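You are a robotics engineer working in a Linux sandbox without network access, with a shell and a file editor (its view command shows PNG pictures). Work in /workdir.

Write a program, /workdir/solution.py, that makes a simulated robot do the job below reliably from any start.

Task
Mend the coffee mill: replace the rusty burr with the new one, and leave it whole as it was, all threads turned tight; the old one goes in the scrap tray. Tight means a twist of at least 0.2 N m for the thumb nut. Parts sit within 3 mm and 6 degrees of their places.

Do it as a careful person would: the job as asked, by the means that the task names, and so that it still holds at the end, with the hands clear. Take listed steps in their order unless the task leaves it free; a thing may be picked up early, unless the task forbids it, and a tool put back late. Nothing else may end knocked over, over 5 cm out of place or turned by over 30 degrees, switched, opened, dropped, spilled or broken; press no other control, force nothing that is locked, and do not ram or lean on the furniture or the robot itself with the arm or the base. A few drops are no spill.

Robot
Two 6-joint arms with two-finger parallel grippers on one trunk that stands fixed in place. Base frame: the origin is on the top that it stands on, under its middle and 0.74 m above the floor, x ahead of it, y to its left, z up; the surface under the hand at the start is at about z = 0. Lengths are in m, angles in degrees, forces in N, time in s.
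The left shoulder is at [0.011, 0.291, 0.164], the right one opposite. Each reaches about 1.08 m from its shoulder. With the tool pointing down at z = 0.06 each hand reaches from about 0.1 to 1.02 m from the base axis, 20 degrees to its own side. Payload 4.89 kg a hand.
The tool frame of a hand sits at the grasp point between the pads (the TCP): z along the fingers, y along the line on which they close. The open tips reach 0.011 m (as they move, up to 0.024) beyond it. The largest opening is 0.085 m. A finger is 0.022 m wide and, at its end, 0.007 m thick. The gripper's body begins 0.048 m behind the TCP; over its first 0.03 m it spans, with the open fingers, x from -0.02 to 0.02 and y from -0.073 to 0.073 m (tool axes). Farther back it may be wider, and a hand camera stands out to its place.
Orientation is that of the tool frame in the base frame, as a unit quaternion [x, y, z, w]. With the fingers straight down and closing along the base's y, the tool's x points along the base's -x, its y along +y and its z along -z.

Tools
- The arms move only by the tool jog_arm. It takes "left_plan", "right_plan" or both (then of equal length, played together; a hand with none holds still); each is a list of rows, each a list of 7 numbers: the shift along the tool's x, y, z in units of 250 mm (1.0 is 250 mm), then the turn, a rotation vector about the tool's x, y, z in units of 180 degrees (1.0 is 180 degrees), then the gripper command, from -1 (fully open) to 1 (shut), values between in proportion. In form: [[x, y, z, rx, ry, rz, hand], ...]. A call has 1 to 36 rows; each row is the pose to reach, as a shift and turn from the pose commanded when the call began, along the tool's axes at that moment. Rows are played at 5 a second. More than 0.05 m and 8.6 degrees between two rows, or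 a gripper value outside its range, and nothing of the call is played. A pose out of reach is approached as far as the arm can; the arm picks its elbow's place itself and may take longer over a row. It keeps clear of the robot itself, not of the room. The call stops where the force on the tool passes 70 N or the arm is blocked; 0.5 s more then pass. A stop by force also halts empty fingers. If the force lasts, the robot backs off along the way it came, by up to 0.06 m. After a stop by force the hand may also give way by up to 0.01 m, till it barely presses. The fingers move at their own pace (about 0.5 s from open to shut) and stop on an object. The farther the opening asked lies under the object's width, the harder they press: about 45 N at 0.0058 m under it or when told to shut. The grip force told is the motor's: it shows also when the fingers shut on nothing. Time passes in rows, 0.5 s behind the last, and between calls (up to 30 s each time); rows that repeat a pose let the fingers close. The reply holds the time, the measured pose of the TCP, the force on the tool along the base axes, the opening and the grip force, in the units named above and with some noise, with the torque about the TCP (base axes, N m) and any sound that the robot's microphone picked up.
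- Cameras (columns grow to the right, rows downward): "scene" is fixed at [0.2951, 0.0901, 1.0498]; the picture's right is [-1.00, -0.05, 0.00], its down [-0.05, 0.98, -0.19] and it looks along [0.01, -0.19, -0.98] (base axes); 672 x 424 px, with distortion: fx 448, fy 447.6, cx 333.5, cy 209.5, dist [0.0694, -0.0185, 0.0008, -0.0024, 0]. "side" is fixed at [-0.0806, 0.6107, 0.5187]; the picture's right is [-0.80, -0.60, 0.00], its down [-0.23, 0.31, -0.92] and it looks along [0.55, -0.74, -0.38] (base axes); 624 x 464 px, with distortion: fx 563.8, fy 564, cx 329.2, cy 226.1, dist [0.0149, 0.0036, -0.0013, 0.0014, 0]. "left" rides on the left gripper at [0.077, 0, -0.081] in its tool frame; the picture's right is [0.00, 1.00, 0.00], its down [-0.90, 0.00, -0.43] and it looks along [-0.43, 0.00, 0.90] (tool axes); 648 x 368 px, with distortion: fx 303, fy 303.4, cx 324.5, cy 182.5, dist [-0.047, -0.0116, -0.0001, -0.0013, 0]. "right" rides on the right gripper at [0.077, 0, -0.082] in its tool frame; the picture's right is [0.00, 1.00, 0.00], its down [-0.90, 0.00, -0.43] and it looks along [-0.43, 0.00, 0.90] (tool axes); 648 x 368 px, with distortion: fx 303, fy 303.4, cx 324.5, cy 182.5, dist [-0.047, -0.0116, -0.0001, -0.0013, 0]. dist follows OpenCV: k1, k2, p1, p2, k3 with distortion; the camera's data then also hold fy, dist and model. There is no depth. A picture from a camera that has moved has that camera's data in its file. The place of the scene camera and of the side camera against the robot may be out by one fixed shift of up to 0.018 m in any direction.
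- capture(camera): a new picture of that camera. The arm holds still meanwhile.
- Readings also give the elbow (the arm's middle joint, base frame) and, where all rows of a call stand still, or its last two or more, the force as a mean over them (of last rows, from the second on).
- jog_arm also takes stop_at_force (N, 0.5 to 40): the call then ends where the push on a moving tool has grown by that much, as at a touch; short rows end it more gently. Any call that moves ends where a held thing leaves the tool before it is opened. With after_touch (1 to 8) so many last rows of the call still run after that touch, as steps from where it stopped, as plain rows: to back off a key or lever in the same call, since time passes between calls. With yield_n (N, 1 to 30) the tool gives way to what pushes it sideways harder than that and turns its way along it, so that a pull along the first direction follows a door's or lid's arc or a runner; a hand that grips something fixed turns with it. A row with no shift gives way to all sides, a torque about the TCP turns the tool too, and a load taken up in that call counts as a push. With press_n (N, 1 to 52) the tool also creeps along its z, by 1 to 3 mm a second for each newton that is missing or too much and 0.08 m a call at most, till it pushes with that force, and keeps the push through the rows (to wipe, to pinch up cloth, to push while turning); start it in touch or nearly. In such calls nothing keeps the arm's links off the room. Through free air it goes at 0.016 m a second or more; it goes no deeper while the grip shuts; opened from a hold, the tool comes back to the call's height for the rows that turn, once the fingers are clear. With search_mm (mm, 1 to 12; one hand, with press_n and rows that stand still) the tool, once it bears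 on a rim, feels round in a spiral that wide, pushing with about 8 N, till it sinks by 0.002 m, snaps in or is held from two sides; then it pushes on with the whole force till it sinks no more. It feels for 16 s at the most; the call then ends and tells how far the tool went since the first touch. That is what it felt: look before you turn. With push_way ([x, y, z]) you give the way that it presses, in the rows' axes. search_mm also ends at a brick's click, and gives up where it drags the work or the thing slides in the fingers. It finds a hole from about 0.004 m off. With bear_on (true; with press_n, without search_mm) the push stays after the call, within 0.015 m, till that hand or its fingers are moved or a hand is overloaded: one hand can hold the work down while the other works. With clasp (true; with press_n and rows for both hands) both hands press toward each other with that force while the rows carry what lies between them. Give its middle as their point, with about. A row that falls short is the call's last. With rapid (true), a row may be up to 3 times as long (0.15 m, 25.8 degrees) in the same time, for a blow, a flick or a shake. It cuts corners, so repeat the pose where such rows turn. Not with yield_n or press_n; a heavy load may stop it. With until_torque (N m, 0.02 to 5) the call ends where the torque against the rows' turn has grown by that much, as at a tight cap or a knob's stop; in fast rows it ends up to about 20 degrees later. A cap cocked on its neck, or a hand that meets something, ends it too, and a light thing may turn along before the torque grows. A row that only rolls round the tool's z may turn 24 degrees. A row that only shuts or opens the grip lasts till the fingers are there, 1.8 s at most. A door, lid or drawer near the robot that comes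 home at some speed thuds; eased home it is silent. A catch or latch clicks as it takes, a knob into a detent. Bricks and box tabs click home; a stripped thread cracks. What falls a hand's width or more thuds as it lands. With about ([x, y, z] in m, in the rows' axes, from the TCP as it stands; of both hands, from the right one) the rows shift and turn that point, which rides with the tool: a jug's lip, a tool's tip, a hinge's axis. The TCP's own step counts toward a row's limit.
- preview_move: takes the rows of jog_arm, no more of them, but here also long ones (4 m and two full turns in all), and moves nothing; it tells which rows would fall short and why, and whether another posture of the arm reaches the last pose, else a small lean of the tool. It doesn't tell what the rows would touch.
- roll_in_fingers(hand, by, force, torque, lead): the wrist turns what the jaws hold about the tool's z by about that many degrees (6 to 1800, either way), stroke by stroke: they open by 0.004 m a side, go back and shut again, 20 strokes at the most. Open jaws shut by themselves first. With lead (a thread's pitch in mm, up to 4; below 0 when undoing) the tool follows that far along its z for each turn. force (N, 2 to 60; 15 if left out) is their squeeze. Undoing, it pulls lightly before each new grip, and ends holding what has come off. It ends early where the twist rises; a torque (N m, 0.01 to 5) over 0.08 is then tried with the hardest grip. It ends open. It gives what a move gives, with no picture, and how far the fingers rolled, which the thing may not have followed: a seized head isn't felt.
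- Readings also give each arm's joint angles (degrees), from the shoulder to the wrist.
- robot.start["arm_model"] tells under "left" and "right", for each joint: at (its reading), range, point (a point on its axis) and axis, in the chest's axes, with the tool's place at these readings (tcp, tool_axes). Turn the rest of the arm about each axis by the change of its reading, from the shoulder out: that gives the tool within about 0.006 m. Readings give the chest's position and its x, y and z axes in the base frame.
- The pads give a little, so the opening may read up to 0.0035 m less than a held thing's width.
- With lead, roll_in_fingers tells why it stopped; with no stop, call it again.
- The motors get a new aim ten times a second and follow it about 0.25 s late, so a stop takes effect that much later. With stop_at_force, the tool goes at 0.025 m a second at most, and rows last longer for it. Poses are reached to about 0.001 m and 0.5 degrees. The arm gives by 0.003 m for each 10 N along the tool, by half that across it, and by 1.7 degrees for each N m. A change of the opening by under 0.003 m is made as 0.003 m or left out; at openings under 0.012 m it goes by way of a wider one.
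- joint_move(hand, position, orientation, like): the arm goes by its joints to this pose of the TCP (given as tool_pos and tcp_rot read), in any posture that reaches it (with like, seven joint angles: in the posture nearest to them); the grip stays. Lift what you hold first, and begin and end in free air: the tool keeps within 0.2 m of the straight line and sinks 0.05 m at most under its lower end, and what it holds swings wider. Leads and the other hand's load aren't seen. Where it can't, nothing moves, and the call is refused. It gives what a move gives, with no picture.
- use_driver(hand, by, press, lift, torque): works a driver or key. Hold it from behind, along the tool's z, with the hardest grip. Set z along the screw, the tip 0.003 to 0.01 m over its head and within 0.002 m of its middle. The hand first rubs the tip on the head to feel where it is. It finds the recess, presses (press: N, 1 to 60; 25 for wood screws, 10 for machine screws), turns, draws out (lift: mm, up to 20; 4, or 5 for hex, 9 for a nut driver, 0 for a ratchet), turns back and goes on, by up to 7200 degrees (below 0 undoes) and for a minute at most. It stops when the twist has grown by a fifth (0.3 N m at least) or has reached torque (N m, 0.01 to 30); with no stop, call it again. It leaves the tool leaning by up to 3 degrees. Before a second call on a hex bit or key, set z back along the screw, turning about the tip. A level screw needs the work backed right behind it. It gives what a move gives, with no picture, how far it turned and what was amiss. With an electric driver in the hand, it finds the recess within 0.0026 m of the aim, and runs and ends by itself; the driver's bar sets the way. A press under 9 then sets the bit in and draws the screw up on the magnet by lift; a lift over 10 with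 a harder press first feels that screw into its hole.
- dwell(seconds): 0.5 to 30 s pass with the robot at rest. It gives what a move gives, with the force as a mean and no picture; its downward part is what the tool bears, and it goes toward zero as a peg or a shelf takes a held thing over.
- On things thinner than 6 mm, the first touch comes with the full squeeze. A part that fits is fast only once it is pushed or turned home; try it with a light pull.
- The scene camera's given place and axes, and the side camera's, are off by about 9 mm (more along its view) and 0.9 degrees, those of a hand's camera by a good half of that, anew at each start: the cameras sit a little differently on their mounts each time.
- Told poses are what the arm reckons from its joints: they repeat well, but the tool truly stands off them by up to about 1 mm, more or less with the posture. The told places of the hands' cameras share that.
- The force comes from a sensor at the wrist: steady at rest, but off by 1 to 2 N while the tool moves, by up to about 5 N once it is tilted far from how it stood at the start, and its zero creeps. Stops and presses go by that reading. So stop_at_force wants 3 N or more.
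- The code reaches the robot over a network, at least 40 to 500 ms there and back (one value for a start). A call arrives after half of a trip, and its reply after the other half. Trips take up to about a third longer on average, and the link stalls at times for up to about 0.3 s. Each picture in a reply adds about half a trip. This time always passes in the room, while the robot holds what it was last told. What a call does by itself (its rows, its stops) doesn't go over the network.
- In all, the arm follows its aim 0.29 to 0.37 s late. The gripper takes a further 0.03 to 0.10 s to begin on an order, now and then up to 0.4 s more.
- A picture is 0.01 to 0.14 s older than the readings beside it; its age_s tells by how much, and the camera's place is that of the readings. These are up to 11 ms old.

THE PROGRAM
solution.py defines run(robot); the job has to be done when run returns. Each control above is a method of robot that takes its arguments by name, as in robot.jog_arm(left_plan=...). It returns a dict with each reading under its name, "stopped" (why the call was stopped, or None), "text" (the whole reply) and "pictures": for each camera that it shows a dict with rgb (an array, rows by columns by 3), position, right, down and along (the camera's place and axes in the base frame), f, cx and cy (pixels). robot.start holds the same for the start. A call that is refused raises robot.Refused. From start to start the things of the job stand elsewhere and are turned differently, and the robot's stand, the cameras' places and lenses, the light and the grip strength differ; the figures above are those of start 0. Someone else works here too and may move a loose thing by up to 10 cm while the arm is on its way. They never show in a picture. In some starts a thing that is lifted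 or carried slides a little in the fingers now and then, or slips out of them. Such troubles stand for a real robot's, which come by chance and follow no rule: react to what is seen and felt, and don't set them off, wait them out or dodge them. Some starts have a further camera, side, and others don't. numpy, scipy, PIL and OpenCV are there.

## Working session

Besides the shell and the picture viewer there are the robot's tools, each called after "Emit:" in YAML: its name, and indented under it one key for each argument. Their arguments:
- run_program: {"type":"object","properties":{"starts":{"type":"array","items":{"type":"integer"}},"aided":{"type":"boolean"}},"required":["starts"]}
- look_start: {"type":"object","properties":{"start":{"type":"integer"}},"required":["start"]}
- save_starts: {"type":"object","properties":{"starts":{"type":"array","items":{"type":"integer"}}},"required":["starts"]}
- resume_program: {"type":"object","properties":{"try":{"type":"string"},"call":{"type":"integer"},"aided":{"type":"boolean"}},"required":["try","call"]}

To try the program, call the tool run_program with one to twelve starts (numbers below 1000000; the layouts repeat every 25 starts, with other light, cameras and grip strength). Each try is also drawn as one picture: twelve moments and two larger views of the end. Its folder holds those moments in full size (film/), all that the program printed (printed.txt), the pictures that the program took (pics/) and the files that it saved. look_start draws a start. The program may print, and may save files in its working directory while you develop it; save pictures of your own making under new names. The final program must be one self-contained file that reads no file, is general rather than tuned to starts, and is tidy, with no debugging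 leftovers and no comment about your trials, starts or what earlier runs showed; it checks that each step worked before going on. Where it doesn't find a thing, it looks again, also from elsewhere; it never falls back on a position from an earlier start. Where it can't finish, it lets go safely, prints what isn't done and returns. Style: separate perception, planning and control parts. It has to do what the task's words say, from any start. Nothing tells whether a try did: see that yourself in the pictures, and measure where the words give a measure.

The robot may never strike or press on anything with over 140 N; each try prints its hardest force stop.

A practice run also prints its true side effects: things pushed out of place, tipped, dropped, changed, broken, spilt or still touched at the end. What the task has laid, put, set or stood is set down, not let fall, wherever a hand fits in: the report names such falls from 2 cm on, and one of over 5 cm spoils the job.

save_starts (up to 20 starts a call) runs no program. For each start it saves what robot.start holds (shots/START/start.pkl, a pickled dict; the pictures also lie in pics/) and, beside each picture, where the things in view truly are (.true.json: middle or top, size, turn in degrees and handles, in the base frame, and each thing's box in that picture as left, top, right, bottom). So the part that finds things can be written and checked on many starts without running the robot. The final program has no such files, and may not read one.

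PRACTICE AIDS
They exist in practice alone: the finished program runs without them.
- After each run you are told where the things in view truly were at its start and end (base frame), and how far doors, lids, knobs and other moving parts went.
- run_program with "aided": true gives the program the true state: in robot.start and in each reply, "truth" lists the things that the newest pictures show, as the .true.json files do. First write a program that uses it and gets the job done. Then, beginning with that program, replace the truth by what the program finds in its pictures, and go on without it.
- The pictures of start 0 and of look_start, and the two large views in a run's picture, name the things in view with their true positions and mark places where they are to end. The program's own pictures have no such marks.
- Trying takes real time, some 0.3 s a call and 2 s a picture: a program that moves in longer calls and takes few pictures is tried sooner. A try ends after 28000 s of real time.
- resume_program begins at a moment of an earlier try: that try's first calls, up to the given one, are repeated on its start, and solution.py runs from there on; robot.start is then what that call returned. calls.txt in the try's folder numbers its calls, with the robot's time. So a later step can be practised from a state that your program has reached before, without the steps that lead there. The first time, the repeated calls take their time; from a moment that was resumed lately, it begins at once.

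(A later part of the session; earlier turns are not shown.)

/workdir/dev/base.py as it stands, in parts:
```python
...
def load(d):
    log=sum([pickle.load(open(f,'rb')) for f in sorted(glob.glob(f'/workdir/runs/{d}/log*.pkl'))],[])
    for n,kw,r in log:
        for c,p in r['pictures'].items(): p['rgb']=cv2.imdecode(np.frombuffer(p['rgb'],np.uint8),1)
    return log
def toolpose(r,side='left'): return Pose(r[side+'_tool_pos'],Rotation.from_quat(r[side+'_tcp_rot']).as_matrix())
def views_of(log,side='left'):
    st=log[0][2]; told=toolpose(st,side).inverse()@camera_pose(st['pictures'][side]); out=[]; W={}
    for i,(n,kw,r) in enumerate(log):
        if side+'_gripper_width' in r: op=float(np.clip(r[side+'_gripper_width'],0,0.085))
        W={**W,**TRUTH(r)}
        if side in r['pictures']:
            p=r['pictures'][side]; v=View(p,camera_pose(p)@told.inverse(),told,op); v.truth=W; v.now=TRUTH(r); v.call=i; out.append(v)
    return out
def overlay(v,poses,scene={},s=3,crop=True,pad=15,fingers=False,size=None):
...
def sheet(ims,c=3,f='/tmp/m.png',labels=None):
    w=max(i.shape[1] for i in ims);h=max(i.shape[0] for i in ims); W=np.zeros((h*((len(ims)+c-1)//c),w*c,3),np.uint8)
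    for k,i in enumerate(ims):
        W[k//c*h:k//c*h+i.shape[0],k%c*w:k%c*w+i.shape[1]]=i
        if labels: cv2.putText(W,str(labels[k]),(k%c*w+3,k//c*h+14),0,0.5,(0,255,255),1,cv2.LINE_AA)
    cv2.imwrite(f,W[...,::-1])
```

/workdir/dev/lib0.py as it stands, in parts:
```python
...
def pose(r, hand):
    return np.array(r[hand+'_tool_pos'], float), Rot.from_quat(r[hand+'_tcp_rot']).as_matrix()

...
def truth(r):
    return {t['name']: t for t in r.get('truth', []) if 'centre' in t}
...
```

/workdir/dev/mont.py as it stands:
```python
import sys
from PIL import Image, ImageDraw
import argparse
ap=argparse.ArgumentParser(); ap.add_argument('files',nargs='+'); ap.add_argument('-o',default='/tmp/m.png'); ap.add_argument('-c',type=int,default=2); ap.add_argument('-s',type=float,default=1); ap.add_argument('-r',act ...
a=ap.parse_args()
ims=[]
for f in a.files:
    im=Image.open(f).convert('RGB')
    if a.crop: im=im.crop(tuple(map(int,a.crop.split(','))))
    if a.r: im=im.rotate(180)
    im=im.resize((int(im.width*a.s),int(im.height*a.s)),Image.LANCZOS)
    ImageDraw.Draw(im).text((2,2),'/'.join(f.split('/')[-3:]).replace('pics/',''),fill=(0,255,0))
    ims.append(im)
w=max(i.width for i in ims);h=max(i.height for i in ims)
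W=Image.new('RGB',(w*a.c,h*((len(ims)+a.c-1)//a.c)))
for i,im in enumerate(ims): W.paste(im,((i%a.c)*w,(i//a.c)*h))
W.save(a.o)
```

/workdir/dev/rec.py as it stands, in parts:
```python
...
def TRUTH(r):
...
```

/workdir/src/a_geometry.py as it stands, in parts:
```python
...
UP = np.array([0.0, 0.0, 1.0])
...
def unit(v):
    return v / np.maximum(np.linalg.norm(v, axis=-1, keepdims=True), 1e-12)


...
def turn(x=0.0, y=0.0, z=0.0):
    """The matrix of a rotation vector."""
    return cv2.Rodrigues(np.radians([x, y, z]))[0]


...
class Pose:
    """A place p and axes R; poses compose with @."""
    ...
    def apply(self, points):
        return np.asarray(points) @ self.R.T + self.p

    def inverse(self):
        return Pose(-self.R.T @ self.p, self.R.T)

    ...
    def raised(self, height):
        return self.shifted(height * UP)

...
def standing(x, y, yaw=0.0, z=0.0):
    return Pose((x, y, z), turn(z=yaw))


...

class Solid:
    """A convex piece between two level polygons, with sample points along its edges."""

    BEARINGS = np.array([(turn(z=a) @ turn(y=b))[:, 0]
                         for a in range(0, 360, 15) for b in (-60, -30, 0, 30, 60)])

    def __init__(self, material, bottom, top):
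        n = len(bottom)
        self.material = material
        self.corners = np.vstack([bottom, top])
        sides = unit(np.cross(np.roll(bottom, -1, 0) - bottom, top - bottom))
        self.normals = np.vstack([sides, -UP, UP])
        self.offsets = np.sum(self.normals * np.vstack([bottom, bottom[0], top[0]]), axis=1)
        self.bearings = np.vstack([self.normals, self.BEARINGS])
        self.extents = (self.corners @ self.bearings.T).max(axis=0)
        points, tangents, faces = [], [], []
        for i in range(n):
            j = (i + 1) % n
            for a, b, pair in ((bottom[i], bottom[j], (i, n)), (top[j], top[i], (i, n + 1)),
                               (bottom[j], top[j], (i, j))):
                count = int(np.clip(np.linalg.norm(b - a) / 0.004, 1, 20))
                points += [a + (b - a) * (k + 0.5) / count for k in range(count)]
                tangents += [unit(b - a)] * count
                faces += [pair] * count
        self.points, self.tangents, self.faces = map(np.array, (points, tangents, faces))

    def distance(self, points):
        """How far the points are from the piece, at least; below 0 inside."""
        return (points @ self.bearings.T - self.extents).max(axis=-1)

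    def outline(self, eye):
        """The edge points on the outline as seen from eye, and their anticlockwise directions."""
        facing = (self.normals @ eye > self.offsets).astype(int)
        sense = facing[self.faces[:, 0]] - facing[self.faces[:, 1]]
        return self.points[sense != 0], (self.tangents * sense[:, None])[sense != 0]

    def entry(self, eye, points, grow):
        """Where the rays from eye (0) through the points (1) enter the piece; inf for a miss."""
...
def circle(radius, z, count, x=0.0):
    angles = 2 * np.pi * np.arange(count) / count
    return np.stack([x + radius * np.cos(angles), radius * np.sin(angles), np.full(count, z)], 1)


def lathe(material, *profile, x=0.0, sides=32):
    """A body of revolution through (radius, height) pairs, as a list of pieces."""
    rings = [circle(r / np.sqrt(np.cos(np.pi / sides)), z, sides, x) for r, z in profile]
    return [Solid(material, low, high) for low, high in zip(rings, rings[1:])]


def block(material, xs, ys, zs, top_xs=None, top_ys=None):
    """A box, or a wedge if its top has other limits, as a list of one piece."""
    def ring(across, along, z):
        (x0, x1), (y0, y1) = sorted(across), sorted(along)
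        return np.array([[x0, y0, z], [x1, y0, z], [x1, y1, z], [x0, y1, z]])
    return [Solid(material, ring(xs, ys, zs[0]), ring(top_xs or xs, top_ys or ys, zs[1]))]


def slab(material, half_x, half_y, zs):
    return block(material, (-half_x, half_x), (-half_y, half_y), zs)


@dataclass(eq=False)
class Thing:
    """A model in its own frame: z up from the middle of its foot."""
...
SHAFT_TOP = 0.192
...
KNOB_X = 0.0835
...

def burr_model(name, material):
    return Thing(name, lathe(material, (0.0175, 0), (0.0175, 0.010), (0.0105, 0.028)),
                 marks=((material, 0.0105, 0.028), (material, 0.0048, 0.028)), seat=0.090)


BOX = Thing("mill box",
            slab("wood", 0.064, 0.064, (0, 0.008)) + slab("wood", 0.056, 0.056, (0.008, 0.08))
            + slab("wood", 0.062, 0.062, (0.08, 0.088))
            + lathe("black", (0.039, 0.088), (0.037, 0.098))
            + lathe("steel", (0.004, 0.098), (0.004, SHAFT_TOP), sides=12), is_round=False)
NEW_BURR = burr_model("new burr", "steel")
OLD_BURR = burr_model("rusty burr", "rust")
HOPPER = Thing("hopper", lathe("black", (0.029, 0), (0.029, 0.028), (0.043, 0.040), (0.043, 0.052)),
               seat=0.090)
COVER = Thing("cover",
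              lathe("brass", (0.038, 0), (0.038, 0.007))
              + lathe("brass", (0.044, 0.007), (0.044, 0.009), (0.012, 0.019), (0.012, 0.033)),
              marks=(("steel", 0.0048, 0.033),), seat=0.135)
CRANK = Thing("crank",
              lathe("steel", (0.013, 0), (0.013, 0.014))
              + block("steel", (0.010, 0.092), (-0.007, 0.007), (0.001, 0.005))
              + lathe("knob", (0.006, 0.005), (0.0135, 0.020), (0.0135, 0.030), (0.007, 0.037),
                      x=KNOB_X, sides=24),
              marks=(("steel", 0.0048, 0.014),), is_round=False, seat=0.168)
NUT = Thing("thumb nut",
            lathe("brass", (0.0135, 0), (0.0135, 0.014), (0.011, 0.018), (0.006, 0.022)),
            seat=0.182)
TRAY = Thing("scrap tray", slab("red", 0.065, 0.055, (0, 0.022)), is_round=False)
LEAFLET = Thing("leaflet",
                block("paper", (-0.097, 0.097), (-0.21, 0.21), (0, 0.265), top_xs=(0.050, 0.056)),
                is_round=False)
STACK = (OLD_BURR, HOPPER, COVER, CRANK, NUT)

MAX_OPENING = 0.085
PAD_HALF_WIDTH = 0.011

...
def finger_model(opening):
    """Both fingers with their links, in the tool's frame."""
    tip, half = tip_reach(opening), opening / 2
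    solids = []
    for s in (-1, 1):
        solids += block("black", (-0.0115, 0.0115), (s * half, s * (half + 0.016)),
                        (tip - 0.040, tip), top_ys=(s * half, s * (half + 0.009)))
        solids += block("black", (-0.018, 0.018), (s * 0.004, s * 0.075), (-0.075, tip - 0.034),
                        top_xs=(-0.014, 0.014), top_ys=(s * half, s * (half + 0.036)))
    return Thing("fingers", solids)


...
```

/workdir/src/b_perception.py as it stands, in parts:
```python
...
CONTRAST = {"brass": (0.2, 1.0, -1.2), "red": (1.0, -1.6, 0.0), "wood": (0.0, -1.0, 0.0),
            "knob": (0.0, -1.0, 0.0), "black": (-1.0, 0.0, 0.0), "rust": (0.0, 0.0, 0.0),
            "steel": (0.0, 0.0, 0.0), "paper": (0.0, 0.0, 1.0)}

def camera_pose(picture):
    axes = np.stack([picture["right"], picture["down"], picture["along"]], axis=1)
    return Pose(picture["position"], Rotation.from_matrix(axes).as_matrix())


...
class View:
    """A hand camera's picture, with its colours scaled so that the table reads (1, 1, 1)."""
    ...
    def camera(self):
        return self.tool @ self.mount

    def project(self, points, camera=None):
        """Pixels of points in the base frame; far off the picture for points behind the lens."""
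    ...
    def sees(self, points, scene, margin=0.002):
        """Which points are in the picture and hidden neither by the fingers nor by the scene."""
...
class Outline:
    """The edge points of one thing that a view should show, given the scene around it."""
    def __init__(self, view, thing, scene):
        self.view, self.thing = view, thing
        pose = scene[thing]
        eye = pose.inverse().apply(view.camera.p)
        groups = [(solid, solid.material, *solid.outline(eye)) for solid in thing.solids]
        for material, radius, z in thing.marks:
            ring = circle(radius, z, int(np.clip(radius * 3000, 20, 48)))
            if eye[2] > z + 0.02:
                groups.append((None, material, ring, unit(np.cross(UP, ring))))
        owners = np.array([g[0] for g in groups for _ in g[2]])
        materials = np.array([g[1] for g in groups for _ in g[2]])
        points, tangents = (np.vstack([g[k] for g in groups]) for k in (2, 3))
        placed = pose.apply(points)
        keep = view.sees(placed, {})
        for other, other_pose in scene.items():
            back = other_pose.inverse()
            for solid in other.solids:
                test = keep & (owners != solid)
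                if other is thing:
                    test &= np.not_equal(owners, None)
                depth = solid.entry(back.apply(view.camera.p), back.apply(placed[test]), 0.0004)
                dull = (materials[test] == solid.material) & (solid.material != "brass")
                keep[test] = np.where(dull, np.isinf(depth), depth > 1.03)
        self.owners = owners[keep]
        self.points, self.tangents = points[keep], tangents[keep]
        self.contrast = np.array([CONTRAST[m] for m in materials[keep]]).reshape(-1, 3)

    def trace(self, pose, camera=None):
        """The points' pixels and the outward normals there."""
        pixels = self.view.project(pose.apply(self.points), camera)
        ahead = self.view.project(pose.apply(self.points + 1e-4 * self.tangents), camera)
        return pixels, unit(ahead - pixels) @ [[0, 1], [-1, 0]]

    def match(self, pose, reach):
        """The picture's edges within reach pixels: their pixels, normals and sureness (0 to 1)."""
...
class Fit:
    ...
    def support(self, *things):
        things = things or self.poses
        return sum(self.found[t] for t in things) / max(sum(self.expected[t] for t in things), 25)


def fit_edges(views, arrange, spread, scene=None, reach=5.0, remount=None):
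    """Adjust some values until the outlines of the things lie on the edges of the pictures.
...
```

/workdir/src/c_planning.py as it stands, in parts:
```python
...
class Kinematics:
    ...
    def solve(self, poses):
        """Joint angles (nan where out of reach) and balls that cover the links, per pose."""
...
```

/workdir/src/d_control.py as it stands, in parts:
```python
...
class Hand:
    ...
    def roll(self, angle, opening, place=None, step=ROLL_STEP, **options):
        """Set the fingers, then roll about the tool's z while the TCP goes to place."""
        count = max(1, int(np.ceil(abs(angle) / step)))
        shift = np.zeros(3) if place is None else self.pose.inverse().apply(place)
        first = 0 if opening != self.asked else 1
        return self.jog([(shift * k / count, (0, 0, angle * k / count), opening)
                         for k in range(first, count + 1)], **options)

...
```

View /tmp/m.png

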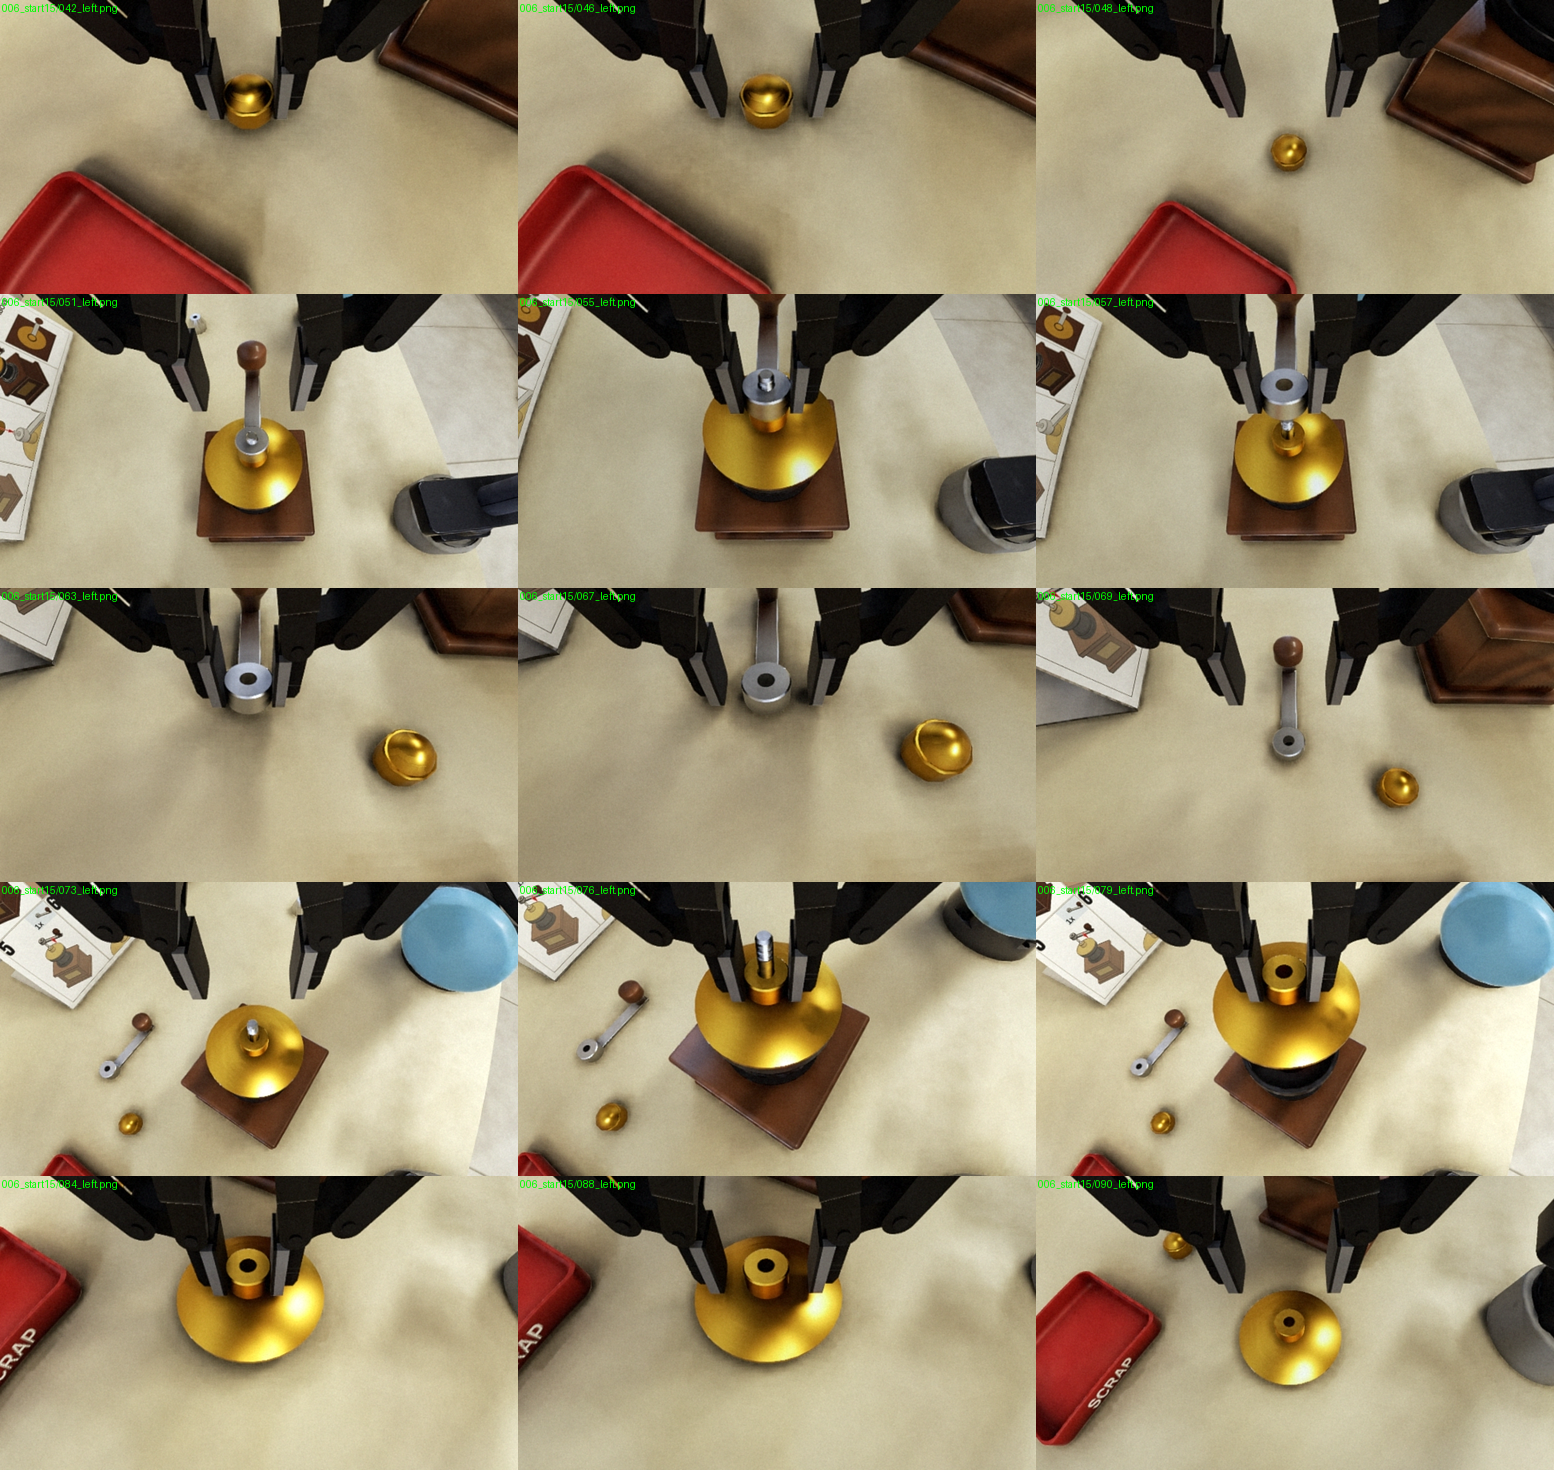

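```bash
cd /workdir; python3 dev/mont.py runs/006_start15/pics/{093_left,099_right,110_right,117_left,127_left,133_left}.png runs/008_start15/pics/{148,153,158,165,169,175,181,189,196}_left.png -r -c 3 -s 0.8
```

```text
(no output)
```

View /tmp/m.png

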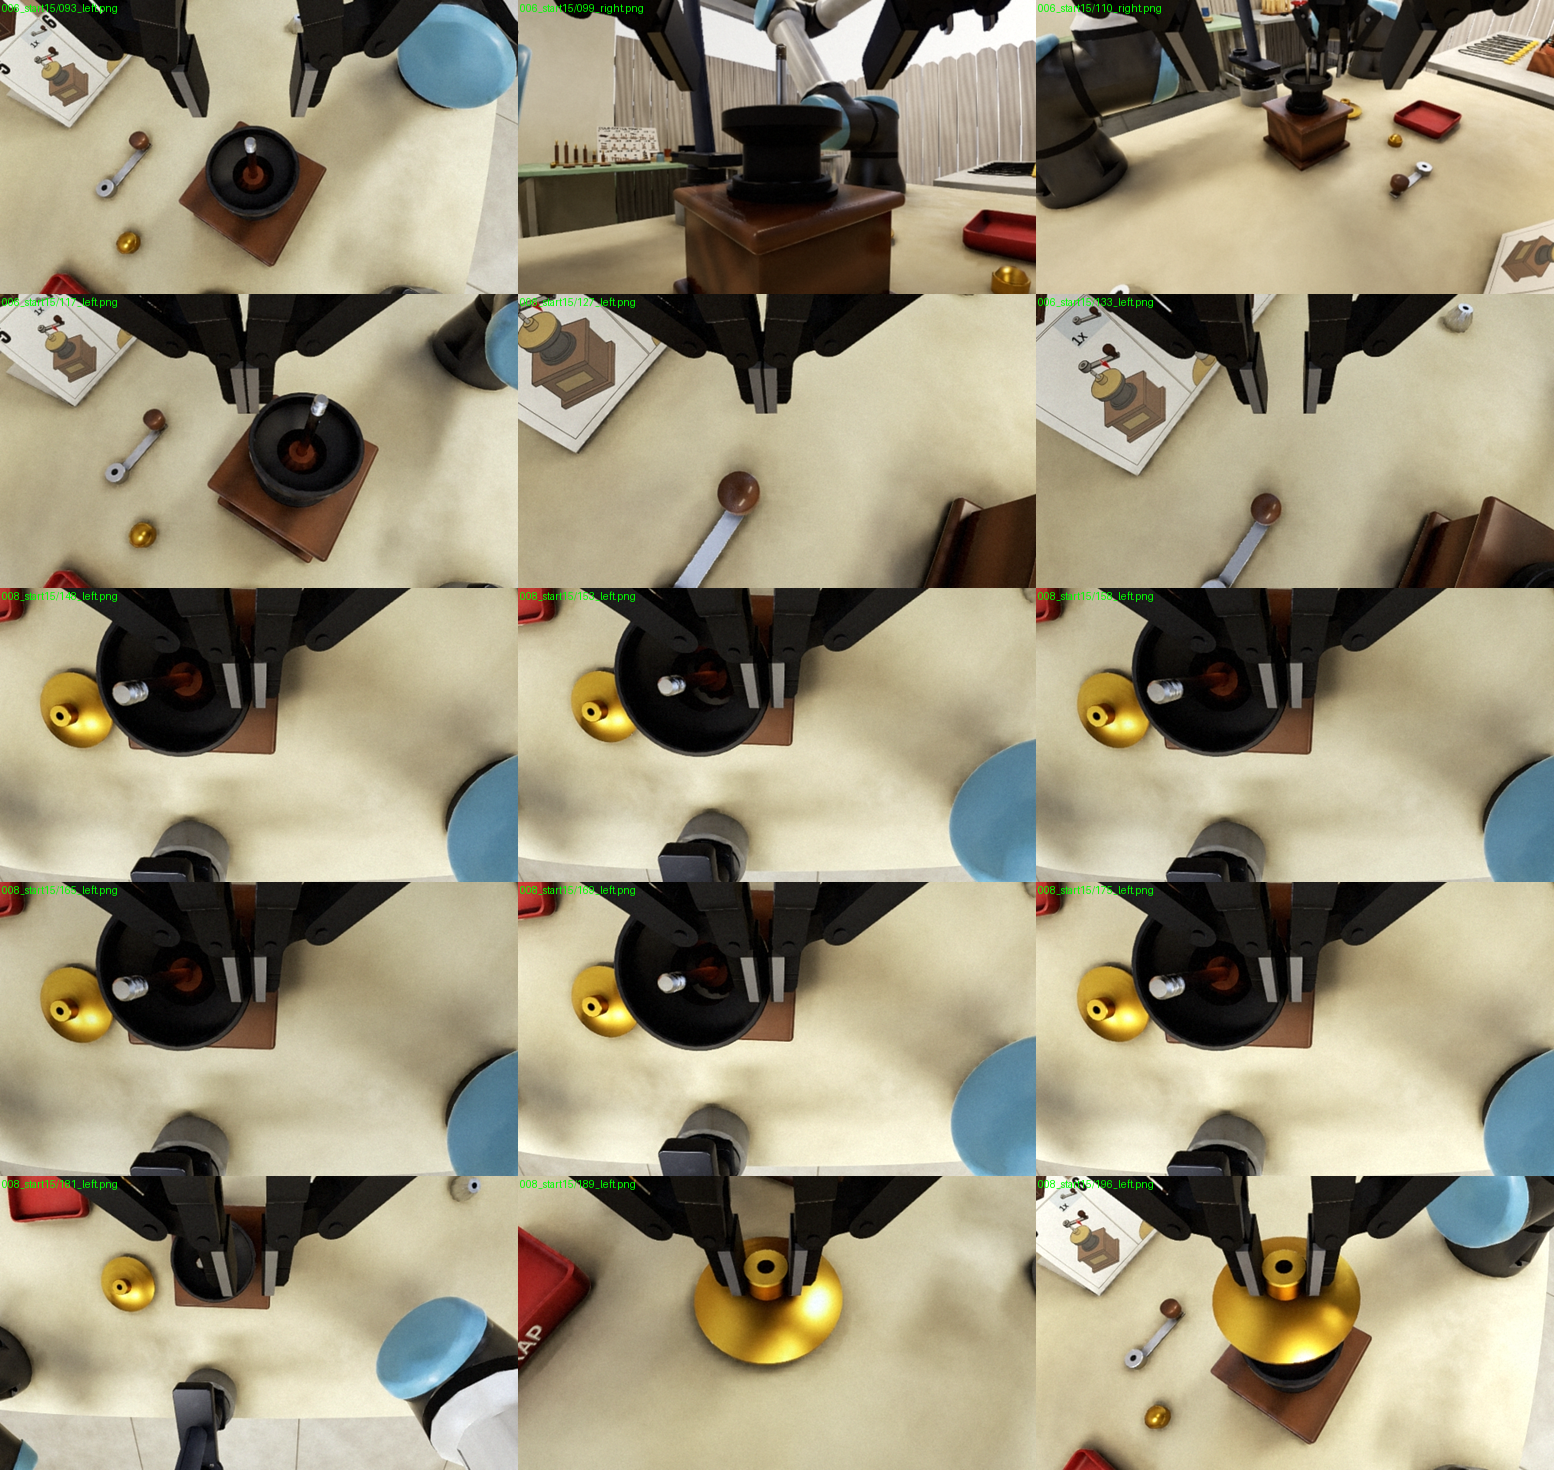

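```bash
cd /workdir; python3 - <<'E'
p='/workdir/src/a_geometry.py'; s=open(p).read()
a=s.index('class Solid:'); b=s.index('    def distance(self, points):')
s=s[:a]+'''class Solid:
    """A convex piece through level polygons, lowest first, with sample points along its edges."""

    BEARINGS = np.array([(turn(z=a) @ turn(y=b))[:, 0]
                         for a in range(0, 360, 15) for b in (-60, -30, 0, 30, 60)])

    def __init__(self, material, rings):
        self.material = material
        self.corners = np.vstack(rings)
        n, bands = len(rings[0]), len(rings) - 1
        self.normals = np.vstack([unit(np.cross(np.roll(low, -1, 0) - low, high - low))
                                  for low, high in zip(rings, rings[1:])] + [-UP, UP])
        self.bearings = np.vstack([self.normals, self.BEARINGS])
        self.extents = (self.corners @ self.bearings.T).max(axis=0)
        self.offsets = self.extents[:len(self.normals)]
        edges = []
        for (k, ring), i in itertools.product(enumerate(rings), range(n)):
            j = (i + 1) % n
            above, below = k * n + i if k < bands else -1, (k - 1) * n + i if k else -2
            edges.append((ring[i], ring[j], (above, below)))
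            if k < bands:
                edges.append((ring[j], rings[k + 1][j], (above, k * n + j)))
        samples = []
        for a, b, faces in edges:
            count = int(np.clip(np.linalg.norm(b - a) / 0.003, 1, 24))
            samples += [(a + (b - a) * (k + 0.5) / count, unit(b - a), faces) for k in range(count)]
        self.points, self.tangents, self.faces = map(np.array, zip(*samples))

'''+s[b:]
a=s.index('def lathe('); b=s.index('@dataclass(eq=False)')
s=s[:a]+'''def lathe(material, *profile, x=0.0, sides=32):
    """A body of revolution through (radius, height) pairs."""
    return Solid(material, [circle(r / np.cos(np.pi / sides), z, sides, x) for r, z in profile])


def block(material, xs, ys, zs, top_xs=None, top_ys=None):
    """A box, or a wedge if its top has other limits."""
    def ring(across, along, z):
        (x0, x1), (y0, y1) = sorted(across), sorted(along)
        return np.array([[x0, y0, z], [x1, y0, z], [x1, y1, z], [x0, y1, z]])
    return Solid(material, [ring(xs, ys, zs[0]), ring(top_xs or xs, top_ys or ys, zs[1])])


def slab(material, half_x, half_y, zs):
    return block(material, (-half_x, half_x), (-half_y, half_y), zs)


'''+s[b:]
a=s.index('def burr_model('); b=s.index('STACK = (')
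s=s[:a]+'''def burr_model(name, material):
    return Thing(name, [lathe(material, (0.0175, 0), (0.0175, 0.010), (0.0105, 0.028))],
                 marks=((material, 0.0105, 0.028), ("hole", 0.0045, 0.028)), seat=0.090)


BOX = Thing("mill box",
            [slab("wood", 0.064, 0.064, (0, 0.008)), slab("wood", 0.056, 0.056, (0.008, 0.08)),
             slab("wood", 0.062, 0.062, (0.08, 0.088)),
             lathe("black", (0.039, 0.088), (0.037, 0.098)),
             lathe("steel", (0.004, 0.098), (0.004, SHAFT_TOP), sides=16)], is_round=False)
NEW_BURR = burr_model("new burr", "steel")
OLD_BURR = burr_model("rusty burr", "rust")
HOPPER = Thing("hopper",
               [lathe("black", (0.029, 0), (0.029, 0.028)),
                lathe("black", (0.029, 0.028), (0.043, 0.040), (0.043, 0.052), sides=64)],
               seat=0.090)
COVER = Thing("cover",
              [lathe("brass", (0.037, 0), (0.037, 0.007)),
               lathe("brass", (0.044, 0.007), (0.044, 0.009), (0.012, 0.019), sides=64),
               lathe("brass", (0.012, 0.019), (0.012, 0.033))],
              marks=(("hole", 0.0045, 0.033),), seat=0.135)
CRANK = Thing("crank",
              [lathe("steel", (0.013, 0), (0.013, 0.014)),
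               block("steel", (0.010, 0.090), (-0.006, 0.006), (0.001, 0.005)),
               lathe("knob", (0.006, 0.005), (0.0135, 0.024), (0.0125, 0.032), (0.007, 0.037),
                     x=KNOB_X, sides=24)],
              marks=(("hole", 0.0045, 0.014),), is_round=False, seat=0.168)
NUT = Thing("thumb nut",
            [lathe("brass", (0.0135, 0), (0.0135, 0.014), (0.010, 0.0185), (0.004, 0.022))],
            seat=0.182)
TRAY = Thing("scrap tray", [slab("red", 0.065, 0.055, (0, 0.022))], is_round=False)
LEAFLET = Thing("leaflet",
                [block("paper", (-0.097, 0.097), (-0.21, 0.21), (0, 0.265), top_xs=(0.050, 0.056))],
                is_round=False)
'''+s[b:]
s=s.replace('''        solids += block("black", (-0.0115, 0.0115), (s * half, s * (half + 0.016)),
                        (tip - 0.040, tip), top_ys=(s * half, s * (half + 0.009)))
        solids += block("black", (-0.018, 0.018), (s * 0.004, s * 0.075), (-0.075, tip - 0.034),
                        top_xs=(-0.014, 0.014), top_ys=(s * half, s * (half + 0.036)))''','''        solids += [block("black", (-0.0115, 0.0115), (s * half, s * (half + 0.016)),
                         (tip - 0.040, tip), top_ys=(s * half, s * (half + 0.009))),
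                   block("black", (-0.018, 0.018), (s * 0.004, s * 0.075), (-0.075, tip - 0.034),
                         top_xs=(-0.014, 0.014), top_ys=(s * half, s * (half + 0.036)))]''')
open(p,'w').write(s)
p='/workdir/src/b_perception.py'; s=open(p).read()
a=s.index('        groups = [(solid, solid.material'); b=s.index('    def trace(self')
s=s[:a]+'''        groups = [(solid.material, False, *solid.outline(eye)) for solid in thing.solids]
        for material, radius, z in thing.marks:
            ring = circle(radius, z + 1e-4, 32)
            groups.append((material, True, ring, unit(np.cross(UP, ring))))
        materials, is_mark = (np.array([g[k] for g in groups for _ in g[2]]) for k in (0, 1))
        points, tangents = (np.vstack([g[k] for g in groups]) for k in (2, 3))
        outward = unit(np.cross(points - eye, tangents)) * ~is_mark[:, None]
        beside = pose.apply(points + 0.0007 * outward)
        keep = view.sees(beside, {})
        for other, other_pose in scene.items():
            back = other_pose.inverse()
            for solid in other.solids:
                depth = solid.entry(back.apply(view.camera.p), back.apply(beside[keep]), 0.0)
                alike = (materials[keep] == solid.material) & ~is_mark[keep]
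                keep[keep] = np.where(alike, np.isinf(depth), depth > 0.995)
        self.points, self.tangents = points[keep], tangents[keep]
        self.contrast = np.array([CONTRAST[m] for m in materials[keep]]).reshape(-1, 3)

'''+s[b:]
s=s.replace('"paper": (0.0, 0.0, 1.0)}','"paper": (0.0, 0.0, 1.0), "hole": (0.0, 0.0, 0.0)}')
s=s.replace("unit(ahead - pixels) @ [[0, 1], [-1, 0]]","unit(ahead - pixels) @ [[0, 1], [-1, 0]]")
open(p,'w').write(s)
E
cat >> dev/base.py <<'E'
def regress(samples,reach=3):
    """samples: (view, poses, scene). Prints radius/height corrections per ring."""
    from collections import defaultdict
    G=defaultdict(list)
    for v,poses,scene in samples:
        for t in poses:
            o=Outline(v,t,{**scene,**poses})
            if not len(o.points): continue
            px,n=o.trace(poses[t]); e,_,sure=o.match(poses[t],reach); r=((e-px)*n).sum(1)
            for p,tg,q,nn,rr,su in zip(o.points,o.tangents,px,n,r,sure):
                if su<0.9: continue
                c=np.array([KNOB_X,0,0]) if t is CRANK and p[0]>0.06 and p[2]>0.0051 else np.zeros(3)
                d=(p-c)*[1,1,0]
                if abs(tg[2])<1e-6:
                    rad=np.cross(tg,UP); rad*=np.sign(rad@d); key=(t.name,'ring',round(float(p[2]),4),round(float(rad@d),4),bool(c.any()))
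                else: rad=unit(d); key=(t.name,'side',round(float(p[2])/0.006)*0.006,round(float(np.linalg.norm(d)),3),bool(c.any()))
                J=[((v.project(poses[t].apply(p+1e-3*a))-q)*nn).sum() for a in (rad,UP,np.array([1.,0,0])*c.any())]
                G[key].append(J+[rr])
    for k in sorted(G):
        A=np.array(G[k])
        if len(A)<25: continue
        w=np.ones(len(A))
        for _ in range(10):
            x=np.linalg.solve(A[:,:3].T*w@A[:,:3]+0.3*np.eye(3),A[:,:3].T@(w*A[:,3])); r=A[:,3]-A[:,:3]@x; w=1/(1+(r/0.6)**2)
        print(k,len(A),'dr,dz,dx mm',np.round(x,2),'mad px %.2f'%np.median(np.abs(r)))
E
cat > dev/p1.py <<'E'
exec(open('/workdir/dev/base.py').read())
def calib(V,m):
    told=V[0].mount
    def arrange(x):
        b=standing(m.p[0]+x[0],m.p[1]+x[1],m.yaw+x[2])
        return {BOX:b,HOPPER:b.raised(HOPPER.seat),COVER:b.raised(COVER.seat),NUT:b.raised(NUT.seat),CRANK:b@standing(0,0,x[3],CRANK.seat)}
    return fit_edges(V,arrange,[.01,.01,5,5,.005,.005,.008,.6,.6,.6],reach=14,remount=lambda x: told@Pose(x[4:7],turn(*x[7:])))
if __name__=='__main__':
  ims=[];S=[]
  for d in sorted(os.listdir('runs')):
    if d[:3] not in('009','010'): continue
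    log=load(d); V=views_of(log); m=V[-1].truth[BOX]; t=time.time()
    f=calib(V[3:7],m); print(d,np.round(f.values*[1e3,1e3,1,1,1e3,1e3,1e3,1,1,1],2),[f'{f.support(t):.2f}' for t in f.poses],f'{time.time()-t:.2f}')
    S+=[(v,f.poses,{}) for v in V[3:7]]
    if d=='009_start0': ims=[overlay(v,f.poses,size=760) for v in V[3:7]]
  sheet(ims,2); regress(S,4)
E
python3 dev/p1.py
```

```text
009_start0 [-1.36 -0.29 -0.23 -0.01  3.57 -1.24  3.43  0.44  0.15 -0.18] ['0.59', '0.00', '0.98', '0.48', '0.65'] 0.15
009_start1 [ 0.41  0.06  0.32  0.19 -2.05 -2.94  1.23 -0.43 -0.06  0.04] ['0.43', '0.00', '0.94', '0.41', '0.65'] 0.14
009_start2 [-0.11 -0.8   0.13  0.19 -2.76 -1.36  1.31 -0.18 -0.38  0.46] ['0.56', '0.00', '0.93', '0.44', '0.69'] 0.14
009_start3 [ 0.8  -0.54 -0.12  0.01 -0.12 -0.14  2.89  0.24  0.15 -0.43] ['0.49', '0.00', '0.93', '0.41', '0.64'] 0.14
010_start10 [ 0.16 -0.82 -0.66  0.12 -1.45  1.82 -5.65  0.27  0.13 -0.19] ['0.53', '0.00', '0.92', '0.43', '0.69'] 0.14
010_start11 [ 1.03 -0.46  0.16  0.2  -1.21  1.95  5.88  0.05  0.38 -0.23] ['0.50', '0.00', '0.90', '0.46', '0.60'] 0.14
010_start12 [-0.49 -0.22 -0.49 -0.05 -3.17 -4.77 -6.18  0.01 -0.41  0.45] ['0.59', '0.00', '0.91', '0.48', '0.67'] 0.14
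010_start13 [ -0.88   0.33  -0.45   0.23  -2.01  -1.28 -10.04  -0.28   0.27  -0.24] ['0.55', '0.00', '0.91', '0.44', '0.71'] 0.15
010_start14 [-1.42  0.29  0.24  0.22  6.22 -0.02 -5.36  0.22  0.38 -0.11] ['0.59', '0.00', '0.87', '0.44', '0.65'] 0.16
010_start16 [-1.39  0.58 -0.5   0.12  4.93  1.25 14.85 -0.12  0.19  0.05] ['0.56', '0.00', '0.84', '0.48', '0.60'] 0.15
010_start4 [-0.96  0.43  0.09  0.24 -0.84  5.1   3.45 -0.36  0.23 -0.27] ['0.49', '0.00', '0.89', '0.32', '0.63'] 0.15
010_start5 [-0.93 -0.39  0.16  0.14  3.46 -2.23 -3.28  0.    0.04  0.02] ['0.53', '0.00', '0.96', '0.40', '0.64'] 0.14
010_start6 [ 0.66 -1.52 -0.34  0.08  1.13 -1.3   6.18  0.31  0.28  0.53] ['0.64', '0.00', '0.88', '0.60', '0.65'] 0.15
010_start7 [-1.14 -0.18 -0.45  0.49 -3.89  4.99 -4.83 -0.03 -0.12 -0.22] ['0.53', '0.00', '0.88', '0.34', '0.60'] 0.14
010_start8 [ 1.3   0.22 -0.14  0.19 -2.12  2.5  -1.49 -0.05 -0.37  0.12] ['0.53', '0.00', '0.86', '0.43', '0.64'] 0.15
010_start9 [-0.78 -0.45  0.34  0.49 -8.79  1.61  2.03 -0.05  0.31 -0.15] ['0.58', '0.00', '0.97', '0.44', '0.66'] 0.14
('cover', 'ring', 0.007, 0.044, False) 945 dr,dz,dx mm [ 0.3   1.85 -0.  ] mad px 0.34
('cover', 'ring', 0.009, 0.044, False) 2683 dr,dz,dx mm [0.35 0.02 0.  ] mad px 0.24
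('cover', 'side', 0.006, 0.044, False) 118 dr,dz,dx mm [ 0.24  0.   -0.  ] mad px 0.31
('crank', 'ring', 0.0, 0.013, False) 484 dr,dz,dx mm [0.27 0.93 0.  ] mad px 0.73
('crank', 'ring', 0.001, 0.006, False) 1309 dr,dz,dx mm [-0.12 -1.97 -0.  ] mad px 0.74
('crank', 'ring', 0.005, 0.006, False) 1112 dr,dz,dx mm [ 0.42 -0.78 -0.  ] mad px 0.43
('crank', 'ring', 0.005, 0.026, False) 40 dr,dz,dx mm [-1.39 -0.74 -0.  ] mad px 0.34
('crank', 'ring', 0.005, 0.0448, False) 34 dr,dz,dx mm [-1.49 -0.89 -0.  ] mad px 1.00
('crank', 'ring', 0.014, 0.013, False) 42 dr,dz,dx mm [0.87 0.31 0.  ] mad px 0.61
('crank', 'ring', 0.024, 0.0135, True) 297 dr,dz,dx mm [-0.2  -2.73  0.15] mad px 0.47
('crank', 'ring', 0.032, 0.0125, True) 387 dr,dz,dx mm [ 0.41 -0.35  0.23] mad px 0.35
('crank', 'ring', 0.037, 0.007, True) 85 dr,dz,dx mm [ 0.57 -1.24  0.55] mad px 0.33
('crank', 'side', 0.0, 0.013, False) 83 dr,dz,dx mm [0.02 0.   0.  ] mad px 0.63
('crank', 'side', 0.006, 0.007, True) 76 dr,dz,dx mm [ 1.22 -0.48  0.8 ] mad px 0.67
('crank', 'side', 0.006, 0.013, False) 153 dr,dz,dx mm [0.34 0.   0.  ] mad px 0.81
('crank', 'side', 0.012, 0.008, True) 80 dr,dz,dx mm [ 0.03 -0.01  0.06] mad px 0.87
('crank', 'side', 0.012, 0.009, True) 79 dr,dz,dx mm [-0.09  0.04 -0.39] mad px 0.88
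('crank', 'side', 0.012, 0.013, False) 70 dr,dz,dx mm [ 0.68 -0.   -0.  ] mad px 0.50
('crank', 'side', 0.018000000000000002, 0.01, True) 84 dr,dz,dx mm [ 0.77 -0.31  0.09] mad px 0.39
('crank', 'side', 0.018000000000000002, 0.012, True) 81 dr,dz,dx mm [ 0.98 -0.39  0.07] mad px 0.29
('crank', 'side', 0.024, 0.013, True) 173 dr,dz,dx mm [ 0.41 -1.69  0.11] mad px 0.40
('crank', 'side', 0.03, 0.013, True) 90 dr,dz,dx mm [0.45 0.06 0.24] mad px 0.34
('crank', 'side', 0.036000000000000004, 0.008, True) 34 dr,dz,dx mm [-0.27 -0.3   0.7 ] mad px 0.34
('crank', 'side', 0.036000000000000004, 0.011, True) 35 dr,dz,dx mm [-0.14 -0.16  0.56] mad px 0.26
('mill box', 'ring', 0.0, 0.064, False) 669 dr,dz,dx mm [ 0.08  1.14 -0.  ] mad px 0.21
('mill box', 'ring', 0.008, 0.064, False) 274 dr,dz,dx mm [ 0.01 -1.55  0.  ] mad px 0.27
('mill box', 'ring', 0.08, 0.062, False) 128 dr,dz,dx mm [-0.02 -0.12 -0.  ] mad px 0.15
('mill box', 'ring', 0.088, 0.039, False) 131 dr,dz,dx mm [ 1.5  -0.09 -0.  ] mad px 0.29
('mill box', 'ring', 0.088, 0.062, False) 3713 dr,dz,dx mm [ 0.14 -5.61  0.  ] mad px 0.26
('mill box', 'side', 0.0, 0.091, False) 37 dr,dz,dx mm [-0.83 -0.    0.  ] mad px 0.50
('mill box', 'side', 0.006, 0.091, False) 33 dr,dz,dx mm [-3.46  0.   -0.  ] mad px 0.56
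('thumb nut', 'ring', 0.014, 0.0135, False) 186 dr,dz,dx mm [ 0.75 -1.5  -0.  ] mad px 0.29
```

View /tmp/m.png

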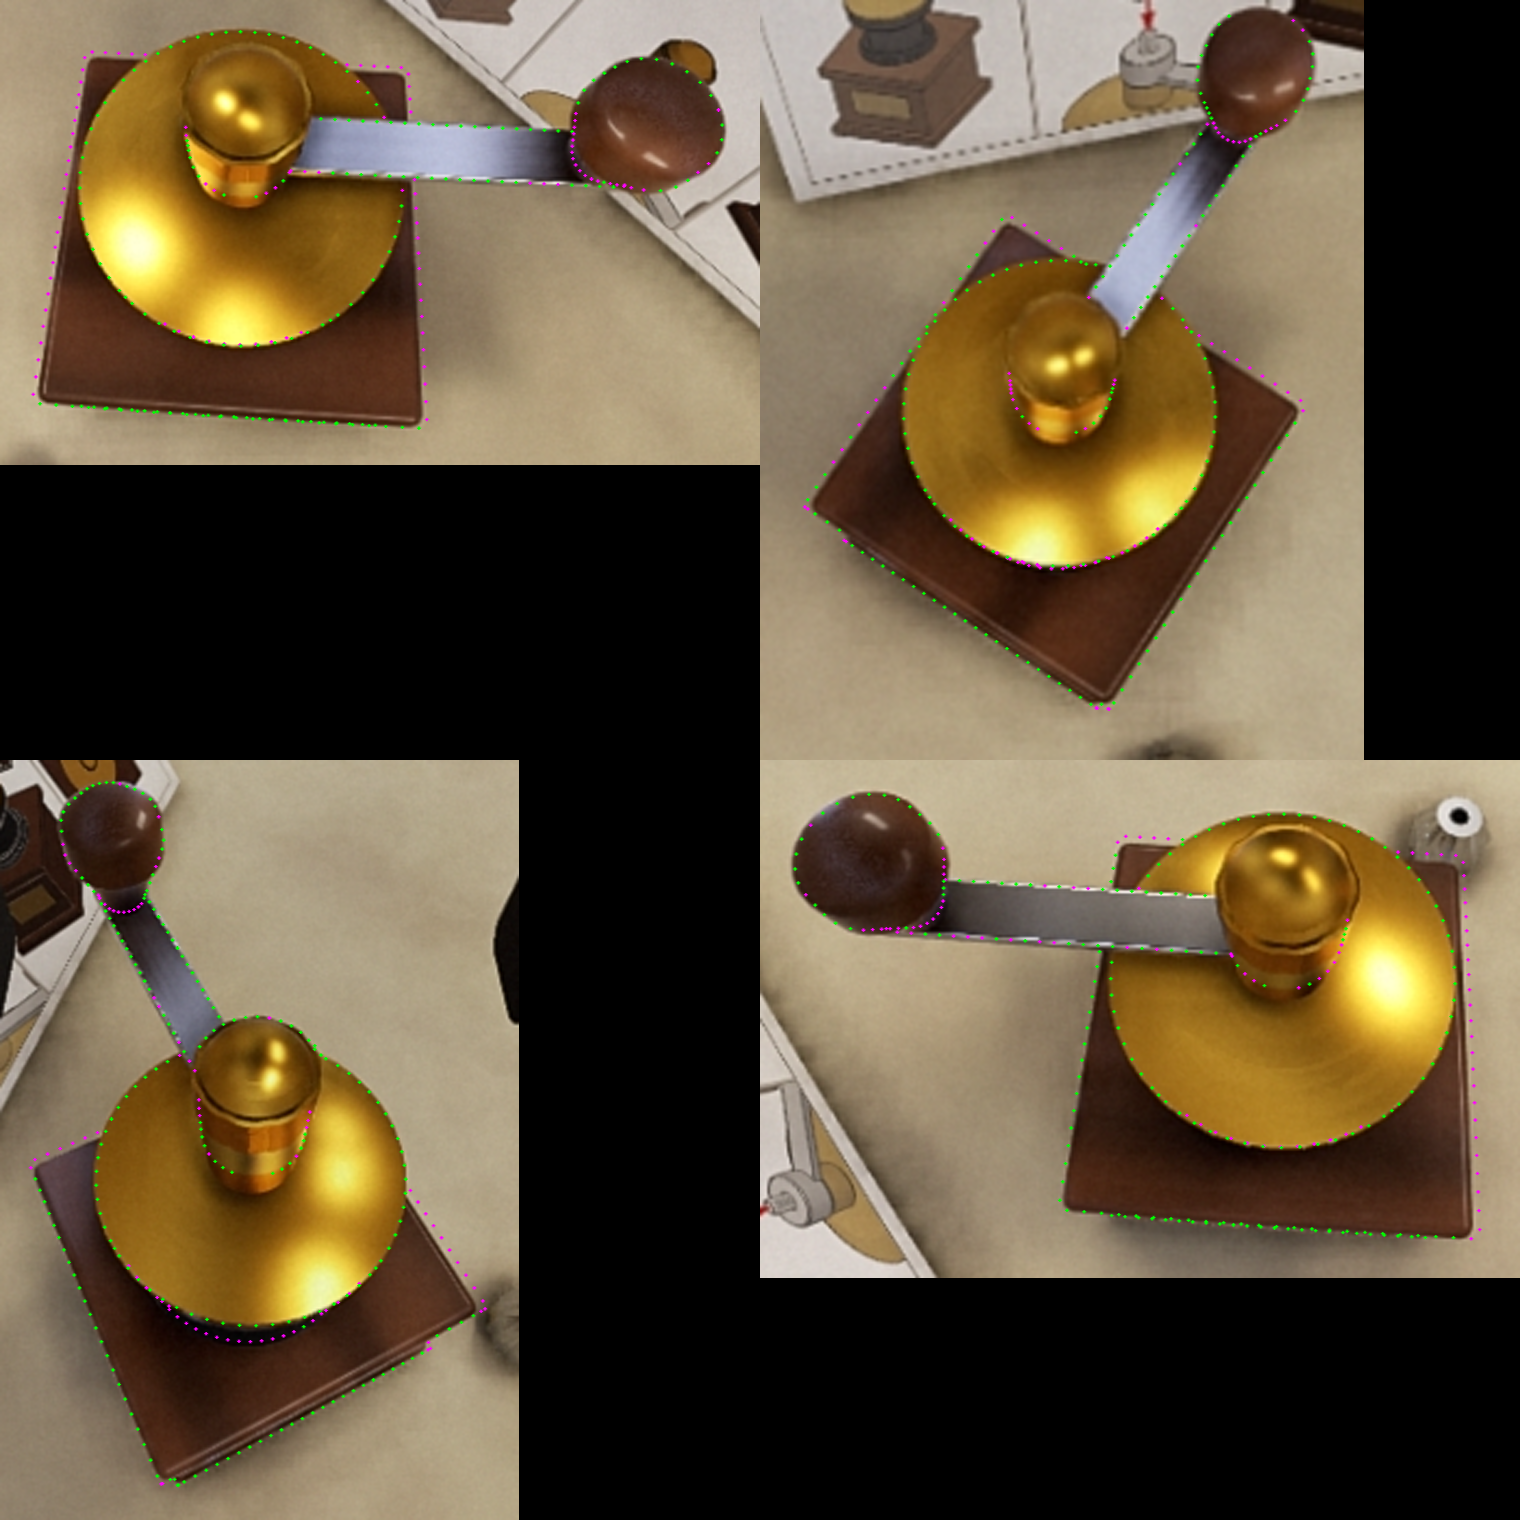

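```bash
cd /workdir; cat >> dev/base.py <<'E'
def fileview(f,opening=0.085,start=15):
    p=json.load(open(f[:-4]+'.json')); p['rgb']=cv2.imread(f)[...,::-1].copy(); side='left' if 'left' in f else 'right'
    st=pickle.load(open(f'/workdir/shots/{start}/start.pkl','rb')); told=toolpose(st,side).inverse()@camera_pose(st['pictures'][side])
    return View(p,camera_pose(p)@told.inverse(),told,opening)
def start_truth(s): return TRUTH({'truth':sum([json.load(open(x))['things'] for x in glob.glob(f'/workdir/shots/{s}/pics/*.true.json')],[])})
E
cat > /tmp/a.py <<'E'
exec(open('/workdir/dev/base.py').read())
m=start_truth(15)[BOX]; ims=[]
for f in ('099','102'):
    v=fileview(f'runs/006_start15/pics/{f}_right.png'); told=v.mount
    fit=fit_edges([v],lambda x:{BOX:m,HOPPER:m.raised(.09)},[.005,.005,.008,.6,.6,.6],reach=14,remount=lambda x: told@Pose(x[:3],turn(*x[3:])))
    print(fit.values,fit.support()); ims.append(overlay(v,fit.poses,size=900))
sheet(ims,2)
E
python3 /tmp/a.py
```

```text
[ 0.0016 -0.0063 -0.0135  0.2417  0.2632  0.2168] 0.5375231729470004
[ 0.0029 -0.0025 -0.0138  0.7848 -0.1113  0.3835] 0.5308552995436541
```

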